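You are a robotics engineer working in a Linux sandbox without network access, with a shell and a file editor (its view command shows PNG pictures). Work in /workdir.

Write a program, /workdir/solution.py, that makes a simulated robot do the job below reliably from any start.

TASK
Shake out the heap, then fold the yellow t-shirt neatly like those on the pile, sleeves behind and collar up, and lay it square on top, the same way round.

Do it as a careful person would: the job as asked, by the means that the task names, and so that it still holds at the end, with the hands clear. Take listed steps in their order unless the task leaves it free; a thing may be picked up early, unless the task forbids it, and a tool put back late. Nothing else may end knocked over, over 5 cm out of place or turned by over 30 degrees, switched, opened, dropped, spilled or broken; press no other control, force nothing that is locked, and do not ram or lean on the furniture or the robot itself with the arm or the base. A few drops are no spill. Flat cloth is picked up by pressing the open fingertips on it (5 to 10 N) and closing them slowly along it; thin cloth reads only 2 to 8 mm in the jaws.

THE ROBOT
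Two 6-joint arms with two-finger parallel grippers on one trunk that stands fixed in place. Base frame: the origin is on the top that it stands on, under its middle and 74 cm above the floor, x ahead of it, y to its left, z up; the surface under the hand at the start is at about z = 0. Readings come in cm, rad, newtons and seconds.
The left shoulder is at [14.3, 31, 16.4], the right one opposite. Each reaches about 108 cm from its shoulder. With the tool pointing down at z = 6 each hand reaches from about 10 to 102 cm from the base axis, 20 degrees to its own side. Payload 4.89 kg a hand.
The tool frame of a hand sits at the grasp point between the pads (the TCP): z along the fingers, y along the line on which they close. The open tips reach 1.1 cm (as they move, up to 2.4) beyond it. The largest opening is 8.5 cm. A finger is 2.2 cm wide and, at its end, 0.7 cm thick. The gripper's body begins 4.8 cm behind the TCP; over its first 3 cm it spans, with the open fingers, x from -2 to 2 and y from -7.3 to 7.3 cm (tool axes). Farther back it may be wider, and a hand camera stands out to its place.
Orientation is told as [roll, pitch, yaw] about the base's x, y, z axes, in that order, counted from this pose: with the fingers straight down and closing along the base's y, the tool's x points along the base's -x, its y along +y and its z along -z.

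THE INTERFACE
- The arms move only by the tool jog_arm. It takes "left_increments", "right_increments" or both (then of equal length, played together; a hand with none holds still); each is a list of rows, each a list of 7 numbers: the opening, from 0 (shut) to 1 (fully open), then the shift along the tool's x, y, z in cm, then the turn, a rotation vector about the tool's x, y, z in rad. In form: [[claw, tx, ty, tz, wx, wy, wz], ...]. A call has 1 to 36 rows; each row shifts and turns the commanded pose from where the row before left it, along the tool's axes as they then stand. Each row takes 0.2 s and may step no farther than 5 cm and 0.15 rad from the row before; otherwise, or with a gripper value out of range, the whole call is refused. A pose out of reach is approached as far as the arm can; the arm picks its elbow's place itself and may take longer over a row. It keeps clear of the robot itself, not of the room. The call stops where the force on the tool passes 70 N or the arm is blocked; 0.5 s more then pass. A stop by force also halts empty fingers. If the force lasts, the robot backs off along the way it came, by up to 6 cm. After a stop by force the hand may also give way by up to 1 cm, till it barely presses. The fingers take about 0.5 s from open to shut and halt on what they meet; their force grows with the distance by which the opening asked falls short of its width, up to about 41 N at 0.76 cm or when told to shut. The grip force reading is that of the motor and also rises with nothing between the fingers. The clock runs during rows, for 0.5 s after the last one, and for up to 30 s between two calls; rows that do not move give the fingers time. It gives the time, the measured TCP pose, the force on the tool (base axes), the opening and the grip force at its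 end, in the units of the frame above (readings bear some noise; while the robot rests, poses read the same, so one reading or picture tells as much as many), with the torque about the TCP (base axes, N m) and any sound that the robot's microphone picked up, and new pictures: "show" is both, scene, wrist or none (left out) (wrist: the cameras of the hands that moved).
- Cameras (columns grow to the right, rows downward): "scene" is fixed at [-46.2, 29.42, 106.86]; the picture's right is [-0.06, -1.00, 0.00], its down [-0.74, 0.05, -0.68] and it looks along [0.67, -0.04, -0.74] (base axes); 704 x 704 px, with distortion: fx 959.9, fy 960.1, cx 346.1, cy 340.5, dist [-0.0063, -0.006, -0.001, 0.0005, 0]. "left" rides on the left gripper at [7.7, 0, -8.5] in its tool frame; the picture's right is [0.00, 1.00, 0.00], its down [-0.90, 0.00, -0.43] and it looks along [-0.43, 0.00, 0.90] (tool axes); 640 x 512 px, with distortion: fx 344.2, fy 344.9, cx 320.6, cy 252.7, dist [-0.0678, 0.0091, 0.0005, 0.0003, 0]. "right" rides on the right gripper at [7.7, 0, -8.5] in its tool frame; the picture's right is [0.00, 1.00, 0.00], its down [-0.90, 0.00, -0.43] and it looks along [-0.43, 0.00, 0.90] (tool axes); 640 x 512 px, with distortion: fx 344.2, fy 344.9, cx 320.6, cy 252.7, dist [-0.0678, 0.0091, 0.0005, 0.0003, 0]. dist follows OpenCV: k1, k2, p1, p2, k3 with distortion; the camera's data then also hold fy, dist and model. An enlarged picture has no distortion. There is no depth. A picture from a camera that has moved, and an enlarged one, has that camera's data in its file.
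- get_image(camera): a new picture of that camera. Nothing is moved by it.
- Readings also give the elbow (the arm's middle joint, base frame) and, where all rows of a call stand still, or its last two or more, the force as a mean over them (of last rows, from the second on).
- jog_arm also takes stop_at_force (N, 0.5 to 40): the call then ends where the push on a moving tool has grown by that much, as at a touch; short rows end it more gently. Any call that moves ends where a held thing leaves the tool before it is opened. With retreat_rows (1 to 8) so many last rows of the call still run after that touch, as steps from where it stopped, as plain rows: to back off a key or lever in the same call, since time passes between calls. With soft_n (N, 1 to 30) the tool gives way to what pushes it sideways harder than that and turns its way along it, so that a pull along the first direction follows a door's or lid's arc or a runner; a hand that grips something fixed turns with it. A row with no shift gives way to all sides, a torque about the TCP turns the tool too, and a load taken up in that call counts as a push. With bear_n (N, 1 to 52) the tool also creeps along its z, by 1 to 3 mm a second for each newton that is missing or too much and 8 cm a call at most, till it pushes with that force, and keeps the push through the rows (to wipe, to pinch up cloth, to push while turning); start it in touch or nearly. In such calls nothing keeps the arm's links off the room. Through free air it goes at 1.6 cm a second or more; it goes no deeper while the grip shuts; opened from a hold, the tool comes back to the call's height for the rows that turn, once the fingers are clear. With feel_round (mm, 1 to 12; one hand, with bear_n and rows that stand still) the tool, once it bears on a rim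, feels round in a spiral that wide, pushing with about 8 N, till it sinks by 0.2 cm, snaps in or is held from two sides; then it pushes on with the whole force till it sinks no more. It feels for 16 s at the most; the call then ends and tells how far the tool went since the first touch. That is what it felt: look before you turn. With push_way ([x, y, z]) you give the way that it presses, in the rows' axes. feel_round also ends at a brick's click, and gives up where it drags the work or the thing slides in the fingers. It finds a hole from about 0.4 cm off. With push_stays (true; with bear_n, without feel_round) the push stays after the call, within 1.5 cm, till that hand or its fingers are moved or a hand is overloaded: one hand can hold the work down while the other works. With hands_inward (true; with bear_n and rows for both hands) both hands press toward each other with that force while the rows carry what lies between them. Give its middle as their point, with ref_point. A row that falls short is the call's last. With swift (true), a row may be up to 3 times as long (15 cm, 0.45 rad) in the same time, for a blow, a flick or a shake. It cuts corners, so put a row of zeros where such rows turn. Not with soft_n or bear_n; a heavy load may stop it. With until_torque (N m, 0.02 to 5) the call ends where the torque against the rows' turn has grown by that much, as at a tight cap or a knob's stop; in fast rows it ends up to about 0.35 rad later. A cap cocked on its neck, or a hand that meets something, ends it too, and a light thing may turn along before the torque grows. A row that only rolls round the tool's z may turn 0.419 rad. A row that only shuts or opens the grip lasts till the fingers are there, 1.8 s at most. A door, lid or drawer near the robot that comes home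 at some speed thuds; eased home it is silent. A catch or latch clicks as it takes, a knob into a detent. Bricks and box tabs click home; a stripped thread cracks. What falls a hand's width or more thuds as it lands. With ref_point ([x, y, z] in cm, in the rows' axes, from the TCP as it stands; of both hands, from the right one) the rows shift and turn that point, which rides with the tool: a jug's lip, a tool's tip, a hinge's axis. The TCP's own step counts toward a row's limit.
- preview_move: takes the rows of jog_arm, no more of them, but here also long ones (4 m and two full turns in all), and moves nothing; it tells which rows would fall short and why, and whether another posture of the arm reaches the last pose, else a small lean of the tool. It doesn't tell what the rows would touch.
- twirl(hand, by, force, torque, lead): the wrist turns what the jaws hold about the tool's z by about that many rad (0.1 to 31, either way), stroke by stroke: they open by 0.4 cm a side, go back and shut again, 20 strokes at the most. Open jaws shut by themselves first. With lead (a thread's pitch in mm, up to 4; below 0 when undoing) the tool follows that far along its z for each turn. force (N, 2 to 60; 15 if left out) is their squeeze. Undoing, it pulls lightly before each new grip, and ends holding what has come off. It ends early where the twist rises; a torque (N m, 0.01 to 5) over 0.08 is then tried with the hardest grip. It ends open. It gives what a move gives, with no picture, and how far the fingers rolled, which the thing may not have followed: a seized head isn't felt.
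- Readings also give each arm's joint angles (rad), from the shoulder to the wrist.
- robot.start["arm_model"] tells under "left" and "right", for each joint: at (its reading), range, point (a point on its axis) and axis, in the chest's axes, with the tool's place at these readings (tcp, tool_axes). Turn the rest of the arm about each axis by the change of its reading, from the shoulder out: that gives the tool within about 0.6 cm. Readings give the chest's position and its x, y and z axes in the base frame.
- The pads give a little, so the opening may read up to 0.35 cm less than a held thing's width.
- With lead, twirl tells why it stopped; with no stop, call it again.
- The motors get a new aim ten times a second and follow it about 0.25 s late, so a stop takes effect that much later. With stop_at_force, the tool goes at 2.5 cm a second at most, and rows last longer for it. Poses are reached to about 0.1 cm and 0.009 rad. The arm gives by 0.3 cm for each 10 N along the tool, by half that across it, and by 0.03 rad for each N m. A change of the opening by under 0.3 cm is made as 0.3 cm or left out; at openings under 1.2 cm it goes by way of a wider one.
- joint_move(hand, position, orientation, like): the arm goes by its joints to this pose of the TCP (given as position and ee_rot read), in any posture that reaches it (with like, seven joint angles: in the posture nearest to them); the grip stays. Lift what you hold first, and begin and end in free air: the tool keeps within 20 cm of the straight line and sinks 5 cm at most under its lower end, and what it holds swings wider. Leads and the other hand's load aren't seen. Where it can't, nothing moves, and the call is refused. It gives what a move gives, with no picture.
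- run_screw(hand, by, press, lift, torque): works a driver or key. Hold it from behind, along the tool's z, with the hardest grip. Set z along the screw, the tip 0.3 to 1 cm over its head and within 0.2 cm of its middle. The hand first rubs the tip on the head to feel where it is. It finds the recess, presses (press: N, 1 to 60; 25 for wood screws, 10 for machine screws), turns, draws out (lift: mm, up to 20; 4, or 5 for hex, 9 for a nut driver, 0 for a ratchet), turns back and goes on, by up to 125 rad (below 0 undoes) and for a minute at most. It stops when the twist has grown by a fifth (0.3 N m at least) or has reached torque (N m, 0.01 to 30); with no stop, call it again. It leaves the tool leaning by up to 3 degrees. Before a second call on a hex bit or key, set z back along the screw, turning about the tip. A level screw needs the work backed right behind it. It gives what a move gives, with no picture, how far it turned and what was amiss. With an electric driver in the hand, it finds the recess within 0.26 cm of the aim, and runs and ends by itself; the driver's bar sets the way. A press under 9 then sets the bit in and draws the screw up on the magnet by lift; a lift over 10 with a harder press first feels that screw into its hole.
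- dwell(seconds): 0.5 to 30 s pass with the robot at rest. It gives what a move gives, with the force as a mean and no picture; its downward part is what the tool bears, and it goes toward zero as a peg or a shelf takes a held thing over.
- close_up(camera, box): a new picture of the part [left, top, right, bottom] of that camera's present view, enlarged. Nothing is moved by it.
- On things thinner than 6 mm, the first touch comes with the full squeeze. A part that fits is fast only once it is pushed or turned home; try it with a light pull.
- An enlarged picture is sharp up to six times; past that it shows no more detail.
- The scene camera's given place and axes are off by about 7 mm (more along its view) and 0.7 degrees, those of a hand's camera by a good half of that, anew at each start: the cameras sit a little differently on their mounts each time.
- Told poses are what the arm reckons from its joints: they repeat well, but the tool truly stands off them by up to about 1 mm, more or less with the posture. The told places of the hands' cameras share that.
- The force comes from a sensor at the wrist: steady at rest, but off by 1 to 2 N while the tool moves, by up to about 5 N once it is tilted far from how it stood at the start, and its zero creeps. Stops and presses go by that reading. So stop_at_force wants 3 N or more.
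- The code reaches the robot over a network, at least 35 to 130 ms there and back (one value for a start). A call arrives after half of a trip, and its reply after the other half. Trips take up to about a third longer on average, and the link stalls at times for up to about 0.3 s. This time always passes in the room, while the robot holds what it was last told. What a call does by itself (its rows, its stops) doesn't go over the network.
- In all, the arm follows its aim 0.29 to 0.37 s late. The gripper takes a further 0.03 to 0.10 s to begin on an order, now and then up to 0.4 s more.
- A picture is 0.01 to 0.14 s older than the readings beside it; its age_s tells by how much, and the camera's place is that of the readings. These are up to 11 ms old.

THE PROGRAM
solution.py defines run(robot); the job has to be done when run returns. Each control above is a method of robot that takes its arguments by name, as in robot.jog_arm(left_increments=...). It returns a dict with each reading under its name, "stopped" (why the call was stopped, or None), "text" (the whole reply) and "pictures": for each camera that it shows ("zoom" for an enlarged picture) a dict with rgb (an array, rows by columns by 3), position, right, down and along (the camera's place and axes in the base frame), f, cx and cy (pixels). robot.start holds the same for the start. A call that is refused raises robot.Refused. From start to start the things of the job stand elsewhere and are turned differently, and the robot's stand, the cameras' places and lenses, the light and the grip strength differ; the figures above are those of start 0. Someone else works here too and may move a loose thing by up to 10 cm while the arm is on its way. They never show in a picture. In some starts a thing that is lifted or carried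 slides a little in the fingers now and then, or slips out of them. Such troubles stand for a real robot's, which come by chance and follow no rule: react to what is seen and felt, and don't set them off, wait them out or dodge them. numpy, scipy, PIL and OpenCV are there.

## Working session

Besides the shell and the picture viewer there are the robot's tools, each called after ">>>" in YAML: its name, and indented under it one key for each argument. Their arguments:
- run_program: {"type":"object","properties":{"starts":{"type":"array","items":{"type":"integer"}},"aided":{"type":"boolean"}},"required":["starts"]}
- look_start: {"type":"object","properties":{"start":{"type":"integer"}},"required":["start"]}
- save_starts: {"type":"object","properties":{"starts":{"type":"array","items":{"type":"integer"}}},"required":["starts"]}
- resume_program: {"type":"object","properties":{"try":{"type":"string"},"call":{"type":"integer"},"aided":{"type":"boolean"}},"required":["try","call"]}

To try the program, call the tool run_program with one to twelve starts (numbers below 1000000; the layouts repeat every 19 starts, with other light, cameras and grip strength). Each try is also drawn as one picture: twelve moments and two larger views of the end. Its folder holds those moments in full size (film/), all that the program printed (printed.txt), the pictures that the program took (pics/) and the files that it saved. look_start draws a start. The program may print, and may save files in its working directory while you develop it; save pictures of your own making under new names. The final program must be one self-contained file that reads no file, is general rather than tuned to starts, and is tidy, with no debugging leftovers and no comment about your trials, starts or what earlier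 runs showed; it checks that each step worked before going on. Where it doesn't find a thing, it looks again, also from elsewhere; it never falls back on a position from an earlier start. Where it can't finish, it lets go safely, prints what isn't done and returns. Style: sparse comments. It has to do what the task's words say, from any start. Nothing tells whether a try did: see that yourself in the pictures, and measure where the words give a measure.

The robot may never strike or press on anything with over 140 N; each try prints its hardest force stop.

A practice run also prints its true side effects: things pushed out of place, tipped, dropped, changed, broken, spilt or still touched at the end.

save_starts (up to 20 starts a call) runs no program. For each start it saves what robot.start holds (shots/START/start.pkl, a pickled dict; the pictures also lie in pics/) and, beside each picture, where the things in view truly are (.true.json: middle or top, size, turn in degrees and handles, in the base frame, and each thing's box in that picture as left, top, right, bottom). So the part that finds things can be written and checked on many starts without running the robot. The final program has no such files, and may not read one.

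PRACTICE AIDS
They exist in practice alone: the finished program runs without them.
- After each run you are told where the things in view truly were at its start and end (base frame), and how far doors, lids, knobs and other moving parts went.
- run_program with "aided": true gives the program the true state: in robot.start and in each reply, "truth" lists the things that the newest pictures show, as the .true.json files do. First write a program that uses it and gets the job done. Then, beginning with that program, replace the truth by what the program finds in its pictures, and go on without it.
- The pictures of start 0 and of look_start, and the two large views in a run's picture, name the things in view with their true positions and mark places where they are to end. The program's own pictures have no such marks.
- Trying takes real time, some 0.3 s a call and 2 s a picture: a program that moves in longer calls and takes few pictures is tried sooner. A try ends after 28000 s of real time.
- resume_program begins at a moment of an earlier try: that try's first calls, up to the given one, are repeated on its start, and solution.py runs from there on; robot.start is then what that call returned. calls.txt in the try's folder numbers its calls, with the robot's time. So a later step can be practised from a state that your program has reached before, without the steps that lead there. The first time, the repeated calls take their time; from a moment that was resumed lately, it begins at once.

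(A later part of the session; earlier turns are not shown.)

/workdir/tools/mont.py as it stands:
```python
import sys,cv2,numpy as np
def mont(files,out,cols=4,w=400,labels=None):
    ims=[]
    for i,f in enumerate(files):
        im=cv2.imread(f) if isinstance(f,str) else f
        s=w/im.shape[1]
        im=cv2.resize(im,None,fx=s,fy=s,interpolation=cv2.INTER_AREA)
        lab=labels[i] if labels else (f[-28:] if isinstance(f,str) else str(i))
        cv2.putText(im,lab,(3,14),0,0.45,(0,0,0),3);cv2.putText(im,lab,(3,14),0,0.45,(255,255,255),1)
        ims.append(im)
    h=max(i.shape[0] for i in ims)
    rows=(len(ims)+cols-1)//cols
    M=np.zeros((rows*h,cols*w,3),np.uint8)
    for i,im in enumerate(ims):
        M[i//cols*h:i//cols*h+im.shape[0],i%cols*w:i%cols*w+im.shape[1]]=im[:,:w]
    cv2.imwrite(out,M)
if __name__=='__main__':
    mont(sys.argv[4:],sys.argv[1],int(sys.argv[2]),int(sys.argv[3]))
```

View /workdir/view/m.png

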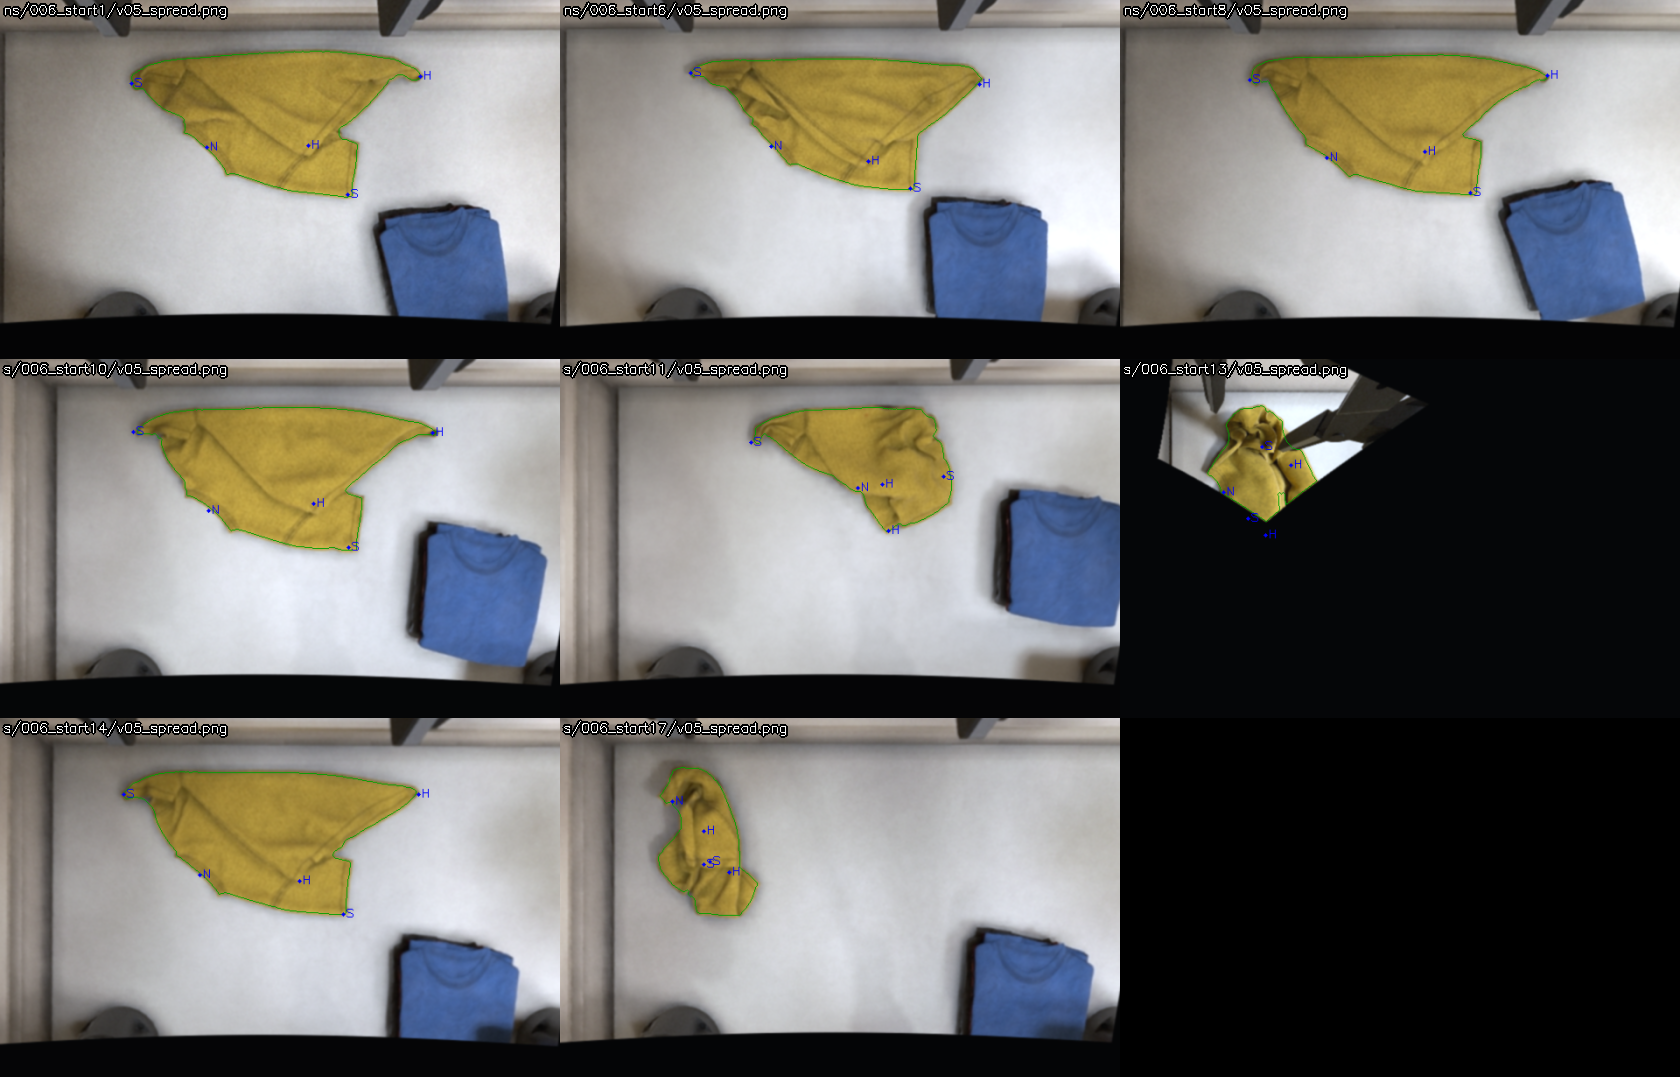

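```bash
cd /workdir; for s in 11 13 17; do echo == $s; grep -v "truth\|area\|stretch" runs/006_start$s/printed.txt | cut -c1-150 | sed 's/F\[[^]]*\]//g'; done; F=""; for s in 1 6 8 14 11 13 17; do F="$F $(ls runs/006_start$s/v0[1-4]*.png)"; done; python3 - $F <<'E'
import sys,cv2; sys.path.insert(0,'tools')
from mont import mont
fs=sys.argv[1:]; mont([cv2.imread(f)[(0 if 'line' in f else 110):(260 if 'line' in f else 370),40:620] for f in fs],'view/m.png',4,420,[f[5:] for f in fs])
E
```

```text
== 11
[58|10] top l[32.2, 32.0, 58.0]  w8.51 r[24.6, 17.2, 9.5]  w0.44
[122|14] up l[32.2, 32.0, 58.0]  w8.51 r[48.1, 3.0, 65.9]  w0.44
[227|20] laid l[32.2, 32.0, 58.0]  w8.51 r[51.3, -26.1, 3.7]  w0.44
   tip [57.2 -2. ] L 24.8 yaw -112
stopped: stopped in row 14 (left hand): the force on the tool passed its limit at 70 N (the readings are from after the stop); the commanded pose is n
stopped: stopped in row 3 (left hand): the force on the tool passed its limit at 70 N (the readings are from after the stop); the commanded pose is no
[407|31] pinched l[56.0, -4.4, 11.8]  w0.0 r[51.3, -26.3, 3.8]  w0.44
[429|38] up l[47.9, 3.1, 65.9]  w0.0 r[35.0, -30.0, 45.0]  w8.51
[437|45] laid l[50.9, 31.9, 3.4]  w0.0 r[35.1, -30.0, 45.0]  w8.51
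   tip [ 53.5 -28. ] L 60.1 yaw 110
[507|55] pinched l[50.9, 31.9, 3.4]  w0.0 r[52.7, -25.8, 3.2]  w0.84
[595|63] up l[32.2, 32.2, 58.0]  w8.51 r[48.3, 3.0, 66.0]  w0.68
[752|70] laid l[32.2, 32.2, 58.0]  w8.51 r[51.1, -25.8, 3.5]  w0.68
   tip [52.5  3. ] L 29.0 yaw -77
[1157|80] pinched l[53.2, 0.5, 2.6]  w0.44 r[51.1, -25.9, 3.5]  w0.65
[1271|84] both up l[45.1, 21.6, 49.7]  w0.44 r[45.3, -5.6, 49.9]  w0.61
[1552|93] laid l[54.9, 27.0, 3.5]  w0.44 r[54.7, -2.9, 3.9]  w0.47
== 13
[60|10] top l[32.1, 32.0, 58.0]  w8.53 r[26.3, 17.8, 9.6]  w0.47
[123|14] up l[32.1, 32.0, 58.0]  w8.53 r[47.9, 3.0, 66.0]  w0.47
[228|20] laid l[32.1, 32.0, 58.0]  w8.53 r[51.2, -26.0, 3.6]  w0.45
   tip [43.2 -2.5] L 24.8 yaw -70
[432|33] pinched l[44.0, -4.9, 2.7]  w0.45 r[51.2, -26.0, 3.6]  w0.45
[500|39] up l[48.1, 3.2, 65.9]  w0.45 r[35.1, -29.9, 45.0]  w8.53
[562|46] laid l[50.9, 31.9, 3.5]  w0.4 r[35.1, -29.9, 45.0]  w8.53
   tip [ 47.7 -17.3] L 49.4 yaw 94
[805|59] pinched l[50.9, 31.8, 3.5]  w0.4 r[47.5, -14.8, 2.7]  w0.0
[851|66] up l[32.1, 31.8, 58.0]  w8.53 r[48.1, 2.9, 66.0]  w0.0
[862|73] laid l[32.1, 31.8, 58.0]  w8.53 r[51.2, -25.7, 3.3]  w0.0
   tip [48.7 33.8] L 59.9 yaw -70
[979|83] pinched l[49.6, 31.5, 2.7]  w0.47 r[51.2, -25.7, 3.3]  w0.0
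[1070|86] both up l[45.1, 37.0, 49.7]  w0.45 r[45.1, -21.2, 50.0]  w0.0
  tight 1.3 {'left': [array([45., 38., 50.])], 'right': [array([ 45., -22.,  50.])]}
  tight 0.8 {'left': [array([45., 39., 50.])], 'right': [array([ 45., -23.,  50.])]}
  tight 0.3 {'left': [array([45., 39., 50.])], 'right': [array([ 45., -23.,  50.])]}
  tight -0.7 {'left': [array([30., 39., 38.]), array([55., 42.,  4.])], 'right': [array([ 30., -23.,  38.]), array([ 55., -18.,   4.])]}
stopped: stopped in row 14 (left hand): the arm was blocked (forearm on something outside); the commanded pose is now the measured one
[1273|96] laid l[53.6, 42.1, 4.9]  w0.45 r[53.8, -18.6, 4.9]  w0.0
  tight -0.4 {'left': [array([54., 42., 13.]), array([42., 15., 54.])], 'right': [array([ 54., -19.,  13.]), array([ 35., -30.,  45.])]}
stopped: stopped in row 3 (left hand): the arm was blocked; the commanded pose is now the measured one
== 17
[51|11] top l[32.0, 32.1, 58.0]  w8.52 r[31.9, 23.5, 9.5]  w0.52
[116|15] up l[32.0, 32.1, 58.0]  w8.52 r[48.1, 2.9, 65.9]  w0.48
[219|21] laid l[32.0, 32.0, 58.0]  w8.52 r[50.8, -26.1, 3.6]  w0.48
   tip [54.   0.5] L 26.7 yaw -100
[426|33] pinched l[53.7, -2.1, 2.7]  w0.64 r[50.8, -26.0, 3.6]  w0.48
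[496|40] up l[48.2, 3.2, 65.9]  w0.52 r[35.0, -29.7, 44.9]  w8.52
[557|47] laid l[51.2, 32.1, 3.6]  w0.52 r[35.0, -29.7, 44.9]  w8.52
   tip [ 61.8 -10.5] L 43.9 yaw -49
  tight 0.2 {'right': [array([60., -9., 12.])]}
stopped: stopped in row 7 (right hand): the arm was blocked; the commanded pose is now the measured one
  tight 0.3 {'right': [array([60., -9.,  3.])]}
stopped: stopped in row 3 (right hand): the force on the tool passed its limit at 97 N (the readings are from after the stop); the commanded pose is n
[657|56] pinched l[51.2, 32.1, 3.6]  w0.52 r[58.8, -8.3, 15.9]  w0.0
[696|63] up l[32.0, 31.9, 57.9]  w8.52 r[47.9, 3.1, 65.9]  w0.0
[705|70] laid l[32.0, 31.9, 57.9]  w8.52 r[50.7, -25.8, 3.4]  w0.0
   tip [50.3 34.3] L 60.3 yaw -63
[820|81] pinched l[51.5, 32.0, 2.7]  w0.64 r[50.7, -25.8, 3.4]  w0.0
[917|84] both up l[44.8, 37.2, 49.7]  w0.64 r[44.9, -21.3, 50.0]  w0.0
  tight 1.0 {'left': [array([45., 38., 50.])], 'right': [array([ 45., -22.,  50.])]}
  tight 0.6 {'left': [array([45., 39., 50.])], 'right': [array([ 45., -23.,  50.])]}
  tight 0.1 {'left': [array([45., 40., 50.])], 'right': [array([ 45., -24.,  50.])]}
  tight -0.9 {'left': [array([30., 40., 38.]), array([55., 43.,  4.])], 'right': [array([ 30., -24.,  38.]), array([ 55., -19.,   4.])]}
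stopped: stopped in row 13 (left hand): the arm was blocked (forearm on something outside); the commanded pose is now the measured one
[1159|93] laid l[53.3, 42.1, 5.7]  w0.6 r[53.7, -18.8, 5.4]  w0.0
  tight -0.4 {'left': [array([53., 42., 14.]), array([42., 15., 54.])], 'right': [array([ 54., -19.,  13.]), array([ 35., -30.,  45.])]}
```

View /workdir/view/m.png

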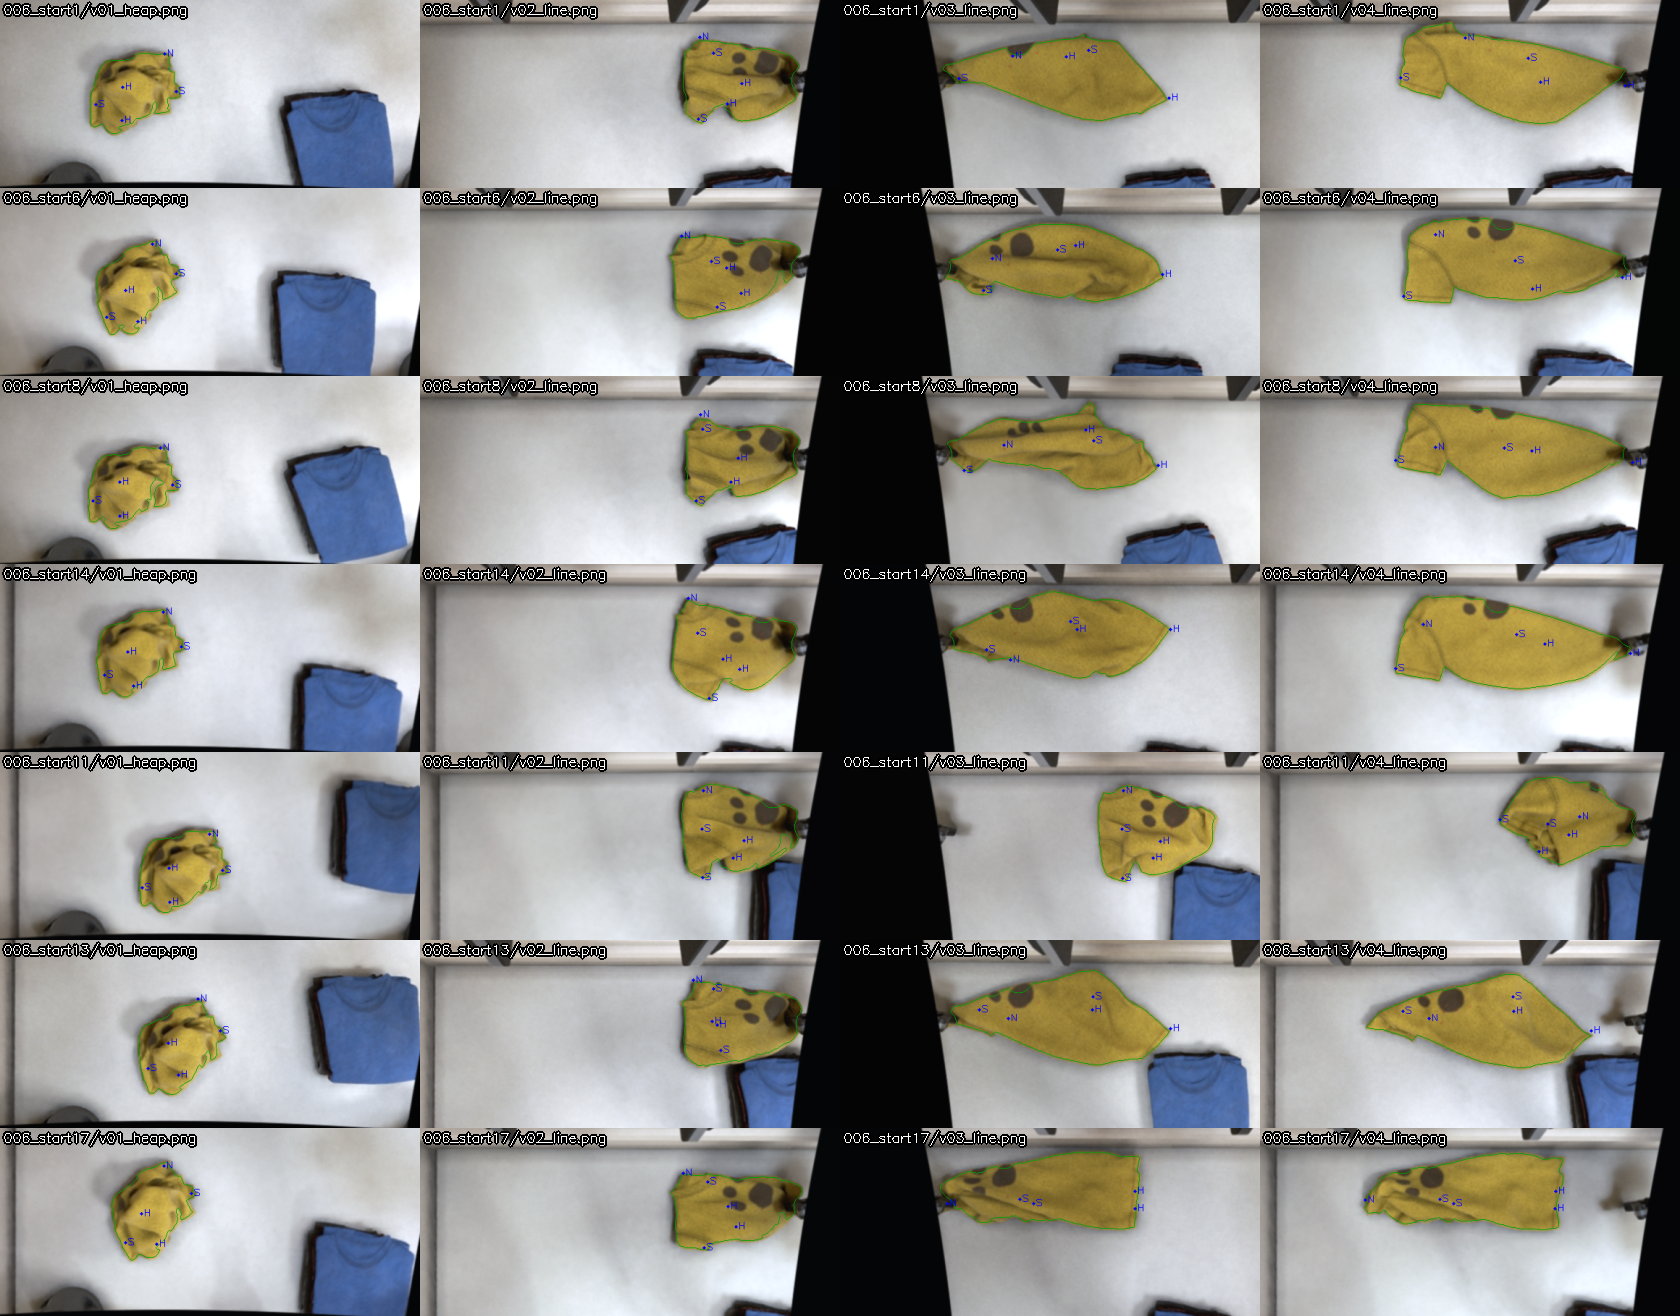

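```bash
cd /workdir; ls; ls src tools runs; cat src/a_motion.py
```

```text
__pycache__
pics
runs
shots
solution.py
src
start0
tools
view
runs:
002_start14
003_start14
004_start14
005_start10
005_start12
005_start14
006_start1
006_start10
006_start11
006_start13
006_start14
006_start17
006_start6
006_start8
007_start14
008_start14
009_start14
010_start14
011_start14
012_start14
013_start14
014_start14
015_start14
016_start14
017_start14

src:
a_motion.py
b_see.py
base.py
dbg.py
e1.py
e10.py
e11.py
e12.py
e13.py
e14.py
e15.py
e2.py
e3.py
e4.py
e5.py
e6.py
e7.py
e8.py
e9.py
ex.py
ex2.py

tools:
fake.py
geo.py
kin.py
mk.sh
mont.py
ov.py
stack.py
"""Shakes out a heaped t-shirt, folds it and lays it on the pile. Lengths in cm, base frame."""
import cv2
import numpy as np
from scipy import ndimage
from scipy.optimize import least_squares
from scipy.spatial import cKDTree
from scipy.spatial.transform import Rotation

HANDS = ("left", "right")
OTHER = {"left": "right", "right": "left"}
UP = np.array([0.0, 0.0, 1.0])
DOWN = np.diag([-1.0, 1.0, -1.0])
FULL_OPENING = 8.5


class Trouble(Exception):
    pass


def vec(*values):
    return np.array(values, float)


def at(xy, z):
    return vec(xy[0], xy[1], z)


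def unit(v):
    return v / np.maximum(np.linalg.norm(v, axis=-1, keepdims=True), 1e-9)


def perp(v):
    return vec(-v[1], v[0])


def heading(v):
    return float(np.degrees(np.arctan2(v[1], v[0])))


def direction(degrees):
    return vec(np.cos(np.radians(degrees)), np.sin(np.radians(degrees)))


def wrap(degrees, period=360.0):
    return (degrees + period / 2) % period - period / 2


def spin(axis, angle):
    return cv2.Rodrigues(np.asarray(axis, float) * angle)[0]


def rotvec(R):
    return Rotation.from_matrix(R).as_rotvec()


def tool(yaw=0.0, lean=0.0, roll=0.0):
    """Tool axes: fingers down, leaning by `lean` degrees towards the heading `yaw`, closing across it."""
    return Rotation.from_euler("xyz", [roll, -lean, yaw], degrees=True).as_matrix() @ DOWN


def tipped(R, way, degrees):
    """The same tool with its fingers swung towards the level direction `way`."""
    return spin(np.cross(-UP, at(unit(way), 0)), np.radians(degrees)) @ R


def blend(a, b, t):
    return a[0] + (b[0] - a[0]) * t, spin(rotvec(b[1] @ a[1].T), t) @ a[1], b[2]


def tip_reach(opening):
    """How far the fingertips stand beyond the TCP."""
    return np.sqrt(5.7 ** 2 - (opening / 2 - 0.6) ** 2) - 3.3


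# ---------------------------------------------------------------- arm model

class Arm:
    """Kinematics and a capsule outline of one arm, for many joint settings at once."""
    JOINTS = [0, 1, 3, 4, 5, 6]
    # base, shoulder, upper arm, elbow, forearm, three wrist links, palm, camera, sensor box, fingers
    RADII = vec(7.2, 6.2, 5.4, 6.0, 4.2, 4.2, 4.2, 4.2, 2.2, 2.2, 2.0, 1.0)
    GUARD = vec(1.0, 1.0, 3.0, 0.8, 2.0, 1.5)

    def __init__(self, model, chest):
        self.zero = np.array(model["at"])[self.JOINTS]
        self.limits = np.array(model["range"])[self.JOINTS]
        self.points = np.array(model["point"])[self.JOINTS] + chest
        self.axes = np.array([unit(a) for a in np.array(model["axis"])[self.JOINTS]])
        self.skew = np.array([np.cross(np.eye(3), a) for a in self.axes])
        self.tcp = np.array(model["tcp"]) + chest
        self.tool = Rotation.from_matrix(np.array(model["tool_axes"]).T).as_matrix()

    def forward(self, q):
        angle = (q - self.zero)[..., None, None]
        turns = np.eye(3) + np.sin(angle) * self.skew + (1 - np.cos(angle)) * (self.skew @ self.skew)
        R, t, points, axes = np.eye(3), np.zeros((len(q), 3)), np.zeros((len(q), 6, 3)), np.zeros((len(q), 6, 3))
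        for i in range(6):
            points[:, i], axes[:, i] = R @ self.points[i] + t, R @ self.axes[i]
            R = R @ turns[:, i]
            t = points[:, i] - R @ self.points[i]
        return R @ self.tcp + t, R @ self.tool, points, axes

    def inverse(self, p, R, q):
        for _ in range(10):
            x, Q, points, axes = self.forward(q)
            miss = np.hstack([p - x, 10 * np.cross(Q, R, axis=1).sum(2)])
            if np.abs(miss).max() < 0.1:
                break
            J = np.dstack([np.cross(axes, x[:, None] - points), 20 * axes])
            step = (J @ np.linalg.solve(J.transpose(0, 2, 1) @ J + np.eye(6), miss[..., None]))[..., 0]
            q = np.clip(q + step / np.maximum(1, np.abs(step).max(1, keepdims=True) / 0.4), *self.limits.T)
        return q, np.linalg.norm(miss, axis=1)

    def links(self, q, claw):
        x, R, P, _ = self.forward(q)
        X, Y, Z = R.transpose(2, 0, 1)
        P, claw = P.transpose(1, 0, 2), np.reshape(claw, (-1, 1))
        inward = unit(P[1] - P[0])
        elbow, palm = P[2] + 13.1 * inward, (3.6 + 1.6 * claw) * Y
        return np.array([(P[0] - 16 * UP, P[0] + UP), (P[0], P[1] + 1.5 * inward), (P[1], elbow),
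                         (elbow + 1.5 * inward, P[2]), (P[2], P[3]), (P[3] - 1.8 * inward, P[4]),
                         (P[4] - 1.8 * unit(P[5] - P[4]), P[5]), (P[5] - 1.8 * Z, x - 14 * Z),
                         (x - 7 * Z - palm, x - 7 * Z + palm),
                         (x - 12 * Z + 3 * X, x - 10.5 * Z + 9.5 * X),
                         (x - 9.5 * Z - 4.5 * X, x - 13 * Z - 4.5 * X),
                         (x - 4.3 * claw * Y, x + 4.3 * claw * Y)]).transpose(2, 0, 1, 3)


MAST = np.array([[(0, 0, 0), (0, 0, 3)], [(-6, 0, 11), (6, 0, 11)], [(-2, 0, 10), (-16, 0, 70)]], float)
MAST_RADII = vec(5.5, 3.0, 2.5)


def gap(A, ra, B, rb):
    """Least distance between two sets of capsules, for each leading index."""
    def dot(u, v):
        return np.einsum("...k,...k", u, v)
    a, b = (A[..., 1, :] - A[..., 0, :])[..., :, None, :], (B[..., 1, :] - B[..., 0, :])[..., None, :, :]
    r = A[..., :, None, 0, :] - B[..., None, :, 0, :]
    aa, bb, ab, ar, br = dot(a, a) + 1e-6, dot(b, b) + 1e-6, dot(a, b), dot(a, r), dot(b, r)
    s = np.clip((ab * br - ar * bb) / (aa * bb - ab * ab), 0, 1)
    t = np.clip((ab * s + br) / bb, 0, 1)
    s = np.clip((ab * t - ar) / aa, 0, 1)
    return (np.linalg.norm(r + s[..., None] * a - t[..., None] * b, axis=-1) - ra[:, None] - rb).min((-1, -2))


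# ---------------------------------------------------------------- moving

READY = {"left": (vec(40, 26, 32), tool(-20, -5), None), "right": (vec(40, -18, 32), tool(20, -5), None)}


class Hands:
    def __init__(self, robot):
        self.robot = robot
        self.now = robot.start
        if "arm_model" not in self.now:  #dbg
            self.now = dict(self.now, arm_model=pickle.load(open("/workdir/shots/14/start.pkl", "rb"))["arm_model"])  #dbg
        chest = vec(*self.now["chest position"])
        self.arms = {h: Arm(self.now["arm_model"][h], chest) for h in HANDS}
        self.claw = {h: float(np.clip(self.width(h) / FULL_OPENING, 0, 1)) for h in HANDS}
        self.walls = None

    def width(self, hand):
        return self.now[hand + "_width"]

    def force(self, hand):
        return vec(*self.now[hand + "_force"])

    def position(self, hand):
        return vec(*self.now[hand + "_position"])

    def axes(self, hand):
        return Rotation.from_euler("xyz", self.now[hand + "_ee_rot"]).as_matrix() @ DOWN

    def pose(self, hand):
        return self.position(hand), self.axes(hand), self.claw[hand]

    def joints(self, hand):
        return vec(*self.now[hand + "_joint angles"])[Arm.JOINTS]

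    def room(self, links):
        """Clearance of one arm from the walls, the table, the mast and itself."""
        r = Arm.RADII
        rails = np.array([[(self.walls[0] + 0.5, -90, 14), (self.walls[0] + 0.5, 90, 14)],
                          [(-50, self.walls[1] + 2.5, 14), (90, self.walls[1] + 2.5, 14)]])
        return np.min([(self.walls + (-1, 1.5) - links[:, 2:, :, :2] - r[2:, None, None]).min((1, 2, 3)),
                       gap(links[:, 2:], r[2:], np.vstack([rails, MAST]), np.r_[4, 4, MAST_RADII]),
                       (links[:, 3:11, :, 2] - r[3:11, None]).min((1, 2)) + 1.5,
                       gap(links[:, 6:], r[6:] + Arm.GUARD, links[:, :3], r[:3]),
                       gap(links[:, 8:], r[8:], links[:, 4:5], r[4:5])], 0)

    def follow(self, hand, paths, lead=0):
        """The arm's links along equally long paths, and each path's own clearance (far below zero when out of reach)."""
        arm = self.arms[hand]
        P, R, claw = (np.array([[pose[k] for pose in path] for path in paths]) for k in range(3))
        q = np.tile(self.joints(hand), (len(paths), 1))
        p0, R0, _ = self.pose(hand)
        turn = Rotation.from_matrix(R[:, 0] @ R0.T).as_rotvec()
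        for k in np.arange(1, lead) / lead:
            q, _ = arm.inverse(p0 + k * (P[:, 0] - p0), Rotation.from_rotvec(k * turn).as_matrix() @ R0, q)
        settings, misses = [], []
        for i in range(P.shape[1]):
            q, miss = arm.inverse(P[:, i], R[:, i], q)
            settings.append(q)
            misses.append(miss)
        q, miss = np.stack(settings, 1).reshape(-1, 6), np.stack(misses, 1).ravel()
        links = arm.links(q, claw.ravel())
        slack = np.c_[q - arm.limits[:, 0], arm.limits[:, 1] - q, q[:, 2] - 0.15, np.abs(np.sin(q[:, 4])) - 0.15].min(1)
        room = np.where(miss > 0.5, -20 - miss, np.minimum(self.room(links), 2 + 20 * slack))
        return links.reshape(*claw.shape, *links.shape[1:]), room.reshape(claw.shape).min(1)

    @staticmethod
    def apart(one, other):
        return gap(one, Arm.RADII, other, Arm.RADII).min(-1) - 3

    def clearance(self, paths):
        followed = {h: self.follow(h, [paths.get(h) or [self.pose(h)]]) for h in HANDS}
        return min(*(followed[h][1][0] for h in paths), self.apart(followed["left"][0], followed["right"][0])[0])

    def choose(self, options, enough=2.0):
        """Of each hand's (cost, way) options, those that are cheap and leave room; also how much room."""
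        ranked = []
        for h, choices in options.items():
            cost = np.array([choice[0] for choice in choices])
            links, room = self.follow(h, [choice[1] for choice in choices], lead=5)
            if len(options) == 1:
                room = np.minimum(room, self.apart(links, self.follow(OTHER[h], [[self.pose(OTHER[h])]])[0]))
            order = np.argsort(cost - 2 * np.minimum(room, enough))[:60]
            ranked.append((order, cost[order], links[order], room[order]))
        picks = np.indices([len(entry[0]) for entry in ranked]).reshape(len(ranked), -1)
        cost = sum(entry[1][pick] for entry, pick in zip(ranked, picks))
        room = np.min([entry[3][pick] for entry, pick in zip(ranked, picks)], 0)
        unchecked = np.full(len(room), len(ranked) > 1)
        while True:
            order = np.argsort(cost - 2 * np.minimum(room, enough))
            if not unchecked[order[0]]:
                break
            batch = order[unchecked[order]][:30]
            room[batch] = np.minimum(room[batch], self.apart(*(entry[2][pick[batch]] for entry, pick in zip(ranked, picks))))
            unchecked[batch] = False
        best = order[0]
        print("    choose: room %.1f cost %.1f" % (room[best], cost[best]))  #dbg
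        return {h: options[h][entry[0][pick[best]]][1] for h, entry, pick in zip(options, ranked, picks)}, room[best]

    def trace(self, ways, step=4.8, turn=0.145, start=None):
        """Rows of poses through way points (position, axes, claw); what is left out stays as it was."""
        last = {h: self.pose(h) for h in ways} | (start or {})
        paths = {h: [] for h in ways}
        for i in range(max(map(len, ways.values()))):
            goal, rows = {}, 1
            for h, way in ways.items():
                given = (*way[i], None, None) if i < len(way) else (None,) * 3
                goal[h] = tuple(last[h][k] if given[k] is None else given[k] for k in range(3))
                rows = max(rows, np.linalg.norm(goal[h][0] - last[h][0]) / (step[i] if np.ndim(step) else step),
                           np.linalg.norm(rotvec(goal[h][1] @ last[h][1].T)) / turn)
            rows = int(np.ceil(rows))
            for h in ways:
                paths[h] += [blend(last[h], goal[h], k / rows) for k in range(1, rows + 1)]
            last = goal
        return paths

    def play(self, paths, **options):
        rows = max(map(len, paths.values()))
        calls = int(np.ceil(rows / 35))
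        for part in np.array_split(np.arange(rows), calls):
            increments = {}
            for h, path in paths.items():
                p, R, _ = self.pose(h)
                increments[h + "_increments"] = table = []
                for i in part:
                    target, axes, claw = path[min(i, len(path) - 1)]
                    shift, turn = R.T @ (target - p), rotvec(R.T @ axes)
                    most = 3 if options.get("swift") else 1
                    shift *= min(1, 4.99 * most / max(np.linalg.norm(shift), 1e-9))
                    turn *= min(1, 0.1495 * most / max(np.linalg.norm(turn), 1e-9))
                    table.append([float(v) for v in (claw, *shift, *turn)])
                    p, R = p + R @ shift, R @ spin(turn, 1)
                    self.claw[h] = claw
            self.now = self.robot.jog_arm(**increments, **options)
            if self.now["stopped"]:
                print("stopped:", self.now["stopped"])  #dbg
                return False
        off = max(np.linalg.norm(self.position(h) - path[-1][0]) for h, path in paths.items())
        if off > 1.5 and "bear_n" not in options: print("fell short", round(off, 1), self.now.get("text", "")[:300])  #dbg
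        return off < 1.5 or "bear_n" in options

    def go(self, ways, step=4.8, **options):
        paths = self.trace(ways, step)
        room = self.clearance(paths)
        if room < 1.0: print("  tight", round(room, 1), why(self, paths))  #dbg
        if room < -3:
            raise Trouble("no clear way for the arms")
        return self.play(paths, **options)

    def travel(self, goals):
        """Quickly through free air to one pose for each hand: straight, one after the other, or by a detour."""
        routes = [{h: [goal] for h, goal in goals.items()}]
        if len(goals) > 1:
            routes += [{first: [goals[first]], OTHER[first]: [(None,), goals[OTHER[first]]]} for first in HANDS]
        routes += [{h: [READY[h] if h in via else (None,), goals.get(h, (None,))] for h in {*goals, *via}} for via in (HANDS, HANDS[:1], HANDS[1:])]
        routes += [{first: [READY[first], (None,), goals.get(first, (None,))], OTHER[first]: [(None,), READY[OTHER[first]], goals.get(OTHER[first], (None,))]} for first in HANDS]
        enough = min(2.0, self.clearance({h: [self.pose(h)] for h in goals}) - 0.3)
        best = None
        for route in routes:
            room = self.clearance(self.trace(route, 8, 0.3))
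            if not best or room > best[0] + 0.3:
                best = room, route
            if room >= enough:
                break
        if best[0] < 1: print("  tight travel", round(best[0], 1), why(self, self.trace(best[1], 8, 0.3)))  #dbg
        if best[0] < -2:
            raise Trouble("no clear way for the arms")
        for i in range(max(map(len, best[1].values()))):
            leg = {h: way[i:i + 1] for h, way in best[1].items() if i < len(way) and way[i][0] is not None}
            if not self.play(self.trace(leg, 9, 0.3), swift=True):
                return False
        return True

    def picture(self, camera, box=None):
        if box is None:
            reply = self.robot.get_image(camera=camera)
        else:
            reply = self.robot.close_up(camera=camera, box=[int(v) for v in box])
        self.truth = reply.get("truth")  #dbg
        return reply["pictures"][camera if box is None else "zoom"]
```

```bash
cd /workdir; cat src/b_see.py src/dbg.py src/ex2.py
```

```text
# ---------------------------------------------------------------- seeing

def project(picture, points):
    d = np.asarray(points, float) - picture["position"]
    depth = np.maximum(d @ picture["along"], 1e-3)
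    x, y = np.clip(d @ picture["right"] / depth, -2, 2), np.clip(d @ picture["down"] / depth, -2, 2)
    if picture.get("dist") is not None:
        k1, k2, p1, p2, k3 = picture["dist"]
        r = x * x + y * y
        gain = 1 + r * (k1 + r * (k2 + r * k3))
        x, y = x * gain + 2 * p1 * x * y + p2 * (r + 2 * x * x), y * gain + p1 * (r + 2 * y * y) + 2 * p2 * x * y
    return np.stack([picture["cx"] + picture["f"] * x, picture["cy"] + picture.get("fy", picture["f"]) * y], -1)


def disk(radius):
    return cv2.getStructuringElement(cv2.MORPH_ELLIPSE, (2 * int(radius) + 1,) * 2)


def tidy(mask, operation, radius):
    return cv2.morphologyEx(mask.astype(np.uint8), operation, disk(radius)) > 0


def largest(mask):
    count, labels, stats, _ = cv2.connectedComponentsWithStats(mask.astype(np.uint8))
    return labels == 1 + np.argmax(stats[1:, cv2.CC_STAT_AREA]) if count > 1 else mask


class Plan:
    """A picture redrawn as a map of the level plane at height z; x runs up the map and y to its left."""
    SCALE = 6
    CORNER = vec(72, 85)
    SIZE = (80, 145)

    def __init__(self, picture, z, walls=None):
        self.picture, self.z, self.eye = picture, z, np.asarray(picture["position"])
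        rows, columns = np.indices((self.SIZE[0] * self.SCALE, self.SIZE[1] * self.SCALE))
        self.xy = self.place(np.stack([columns, rows], -1))
        uv = project(picture, np.dstack([self.xy, np.full(rows.shape, z)])).astype(np.float32)
        height, width = picture["rgb"].shape[:2]
        self.rgb = cv2.remap(np.ascontiguousarray(picture["rgb"]), uv[..., 0], uv[..., 1], cv2.INTER_LINEAR).astype(np.float32)
        self.seen = (uv[..., 0] > 1) & (uv[..., 0] < width - 2) & (uv[..., 1] > 1) & (uv[..., 1] < height - 2)
        self.table = self.seen & (self.xy[..., 0] > -4)
        if walls is not None:
            self.table &= (self.xy < walls + 2).all(-1)
        smooth = cv2.GaussianBlur(self.rgb, (0, 0), 0.8) + 4
        plain = self.table & (smooth.min(-1) > 0.55 * smooth.max(-1)) & (smooth[..., 1] > 70)
        self.colour = smooth / (np.median(smooth[plain], 0) if plain.sum() > 500 else vec(170, 155, 135))

    def place(self, pixels):
        return self.CORNER - np.asarray(pixels, float)[..., ::-1] / self.SCALE

    def pixel(self, xy):
        return ((self.CORNER - np.asarray(xy)) * self.SCALE)[..., ::-1]

    def sample(self, image, xy):
        return ndimage.map_coordinates(image.astype(np.float32), np.moveaxis(self.pixel(xy)[..., ::-1], -1, 0), order=1)

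    def area(self, mask):
        return mask.sum() / self.SCALE ** 2

    def outline(self, mask):
        contours, _ = cv2.findContours(mask.astype(np.uint8), cv2.RETR_EXTERNAL, cv2.CHAIN_APPROX_NONE)
        return self.place(max(contours, key=len)[:, 0])

    def yellow(self):
        red, green, blue = np.moveaxis(self.colour, -1, 0)
        return tidy(self.table & (blue < 0.55 * green) & (red < 1.6 * green) & (green > 0.14), cv2.MORPH_OPEN, 1)

    def cloth(self):
        yellow = self.yellow()
        near = largest(tidy(yellow, cv2.MORPH_CLOSE, self.SCALE))
        dark = (self.colour[..., 1] < 0.5) & tidy(yellow & near, cv2.MORPH_CLOSE, 3 * self.SCALE)
        return ndimage.binary_fill_holes(largest(tidy(yellow & near | dark, cv2.MORPH_CLOSE, 1)))


import pickle, time
T0 = time.time()
COUNT = [0]
def note(H, tag):
    L = H.now
    print(f"[{time.time()-T0:.0f}|{L['time_s']:.0f}] {tag}", *[f"{h[0]}{np.round(L[h+'_position'],1).tolist()} F{L[h+'_force']} w{L[h+'_width']}" for h in HANDS])
def tell(H):
    for t in H.truth or []:
        if t["name"].startswith("yellow"):
            print("    truth H", t["own_corners"][:2], "S", t["own_corners"][2:], "N", t["neck"], "open", t["lies_open"], "top", t["top_z"])
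            return t
def keep(H, plan, tag, mask=None, marks=(), lines=()):
    COUNT[0] += 1
    name = f"v{COUNT[0]:02d}_{tag}"
    pickle.dump(dict(plan.picture, truth=H.truth), open(name + ".pkl", "wb"))
    im = np.clip(plan.colour * 190, 0, 255).astype(np.uint8)[..., ::-1].copy()
    if mask is not None:
        cv2.drawContours(im, cv2.findContours(mask.astype(np.uint8), cv2.RETR_LIST, cv2.CHAIN_APPROX_NONE)[0], -1, (0, 160, 0), 1)
    for l in lines:
        cv2.polylines(im, [plan.pixel(l).round().astype(np.int32)], True, (255, 0, 255), 1)
    for m in marks:
        cv2.circle(im, tuple(plan.pixel(np.asarray(m)[:2]).round().astype(int).tolist()), 4, (0, 0, 255), 2)
    for t in H.truth or []:
        if t["name"].startswith("yellow"):
            for s, p in zip("HHSSN", t["own_corners"] + [t["neck"]]):
                u = plan.pixel(np.array(p[:2])).round().astype(int)
                cv2.circle(im, tuple(u.tolist()), 2, (255, 0, 0), -1); cv2.putText(im, s, tuple((u + 3).tolist()), 0, 0.45, (255, 0, 0), 1)
    cv2.imwrite(name + ".png", im[20:430, 120:760])
def why(H, paths):
    N = "base sh up el fore w1 w2 w3 palm cam box tips".split(); r = Arm.RADII; best = (99,)
    rails = np.array([[(H.walls[0] + .5, -90, 14), (H.walls[0] + .5, 90, 14)], [(-50, H.walls[1] + 2.5, 14), (90, H.walls[1] + 2.5, 14)]])
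    F = {h: H.follow(h, [paths.get(h) or [H.pose(h)]]) for h in HANDS}
    def see(g, *tag):
        nonlocal best
        i = int(np.argmin(g))
        if g[i] < best[0]: best = (round(float(g[i]), 1), *tag, i)
    for h in paths:
        L = F[h][0][0]
        for k in range(2, 12):
            see((H.walls + (-1, 1.5) - L[:, k, :, :2] - r[k]).min((1, 2)), h, "wall", N[k]); see(gap(L[:, k:k+1], r[k:k+1], rails, vec(4, 4)), h, "rail", N[k]); see(gap(L[:, k:k+1], r[k:k+1], MAST, MAST_RADII), h, "mast", N[k])
            if 3 <= k < 11: see((L[:, k, :, 2] - r[k]).min(1) + 1.5, h, "table", N[k])
            if k >= 6: see(gap(L[:, k:k+1], r[k:k+1] + Arm.GUARD[k - 6], L[:, :3], r[:3]), h, "own", N[k])
            if k >= 8: see(gap(L[:, k:k+1], r[k:k+1], L[:, 4:5], r[4:5]), h, "ownfore", N[k])
        see(F[h][1] + 0.05, h, "joint/reach")
    for a in range(12):
        for b in range(12):
            see(gap(F["left"][0][0][:, a:a+1], r[a:a+1], F["right"][0][0][:, b:b+1], r[b:b+1]) - 3, "arms", N[a] + "-" + N[b])
    return best


def pinch(H, grips, opening=4.2, force=7, rows=6, approach=True):
    """grips: hand -> (centre, axes, height of the cloth, level shift while closing)"""
    c = opening / FULL_OPENING
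    reach = tip_reach(opening)
    H.go({h: [(at(g[0], g[2] + 0.2) - g[1][:, 2] * reach + UP * (1.1 * abs(g[1][2, 0]) + opening / 2 * abs(g[1][2, 1])), g[1], c)] for h, g in grips.items()}, step=3.5)
    t = H.now["time_s"]
    seq = [1] * 4 + list(np.linspace(1, 0, rows + 1)[1:]) + [0, 0]
    lead = [0] * 3 + list(np.linspace(0, 1, rows + 1)[1:]) + [1, 1, 1]
    H.play({h: [(H.position(h) + H.axes(h)[:, 0] * 0.06 * (i % 2) + (at(g[3], 0) * u if len(g) > 3 else 0), H.axes(h), c * k) for i, (k, u) in enumerate(zip(seq, lead))] for h, g in grips.items()}, bear_n=force)
    note(H, "pinched in %.1f" % (H.now["time_s"] - t))

def shake(H, hands, d, n=2):
    H.play({h: [(H.position(h) + d * k, H.axes(h), 0) for k in [1, 0] * n + [0]] for h in hands}, swift=True)

def view(H, h, tag):
    P = Plan(H.picture(h), 0.6, H.walls); m = P.cloth()
    keep(H, P, tag, m); t = tell(H); print("    area", round(P.area(m)))
    return P, m, t

def snap(H, cam, tag, box=None):
    COUNT[0] += 1
    p = H.picture(cam, box); name = f"v{COUNT[0]:02d}_{tag}"
    cv2.imwrite(name + ".png", p["rgb"][..., ::-1]); pickle.dump(p, open(name + ".pkl", "wb"))

PARK = {"left": (vec(32, 32, 58), tool(-20, 5), 1.0), "right": (vec(38, -22, 38), tool(10, -5), 0.5)}
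LOOK = (vec(42, 17, 50), tool(0, -14), 1.0)
def look(H, tag, opening=0.35):
    if min(H.claw.values()) < 0.1: H.play({h: [(*H.pose(h)[:2], max(opening, H.claw[h]))] for h in HANDS})
    H.go({h: [(H.position(h) - 4 * H.axes(h)[:, 2] + 2 * UP,), (H.position(h) - 6 * H.axes(h)[:, 2] + 6 * UP,)] for h in HANDS})
    H.travel({"left": LOOK, "right": PARK["right"]})
    return view(H, "left", tag)

def tips(p, R, claw=0.0):
    """pose with the shut fingertips at p"""
    return p - 2.4 * R[:, 2], R, claw

def grips_along(closing, slack=(0, -20, 20)):
    """(cost, axes) of tools that close along a level direction"""
    out = []
    for dy in slack:
        for flip in (0, 180):
            yaw = wrap(heading(closing) - 90 + dy + flip)
            for lean in (0, -15, 15, -30, 30, -42, 42):
                out.append((abs(dy) / 30 + abs(lean) / 25 + abs(yaw) / 300, tool(yaw, lean)))
    return out
```

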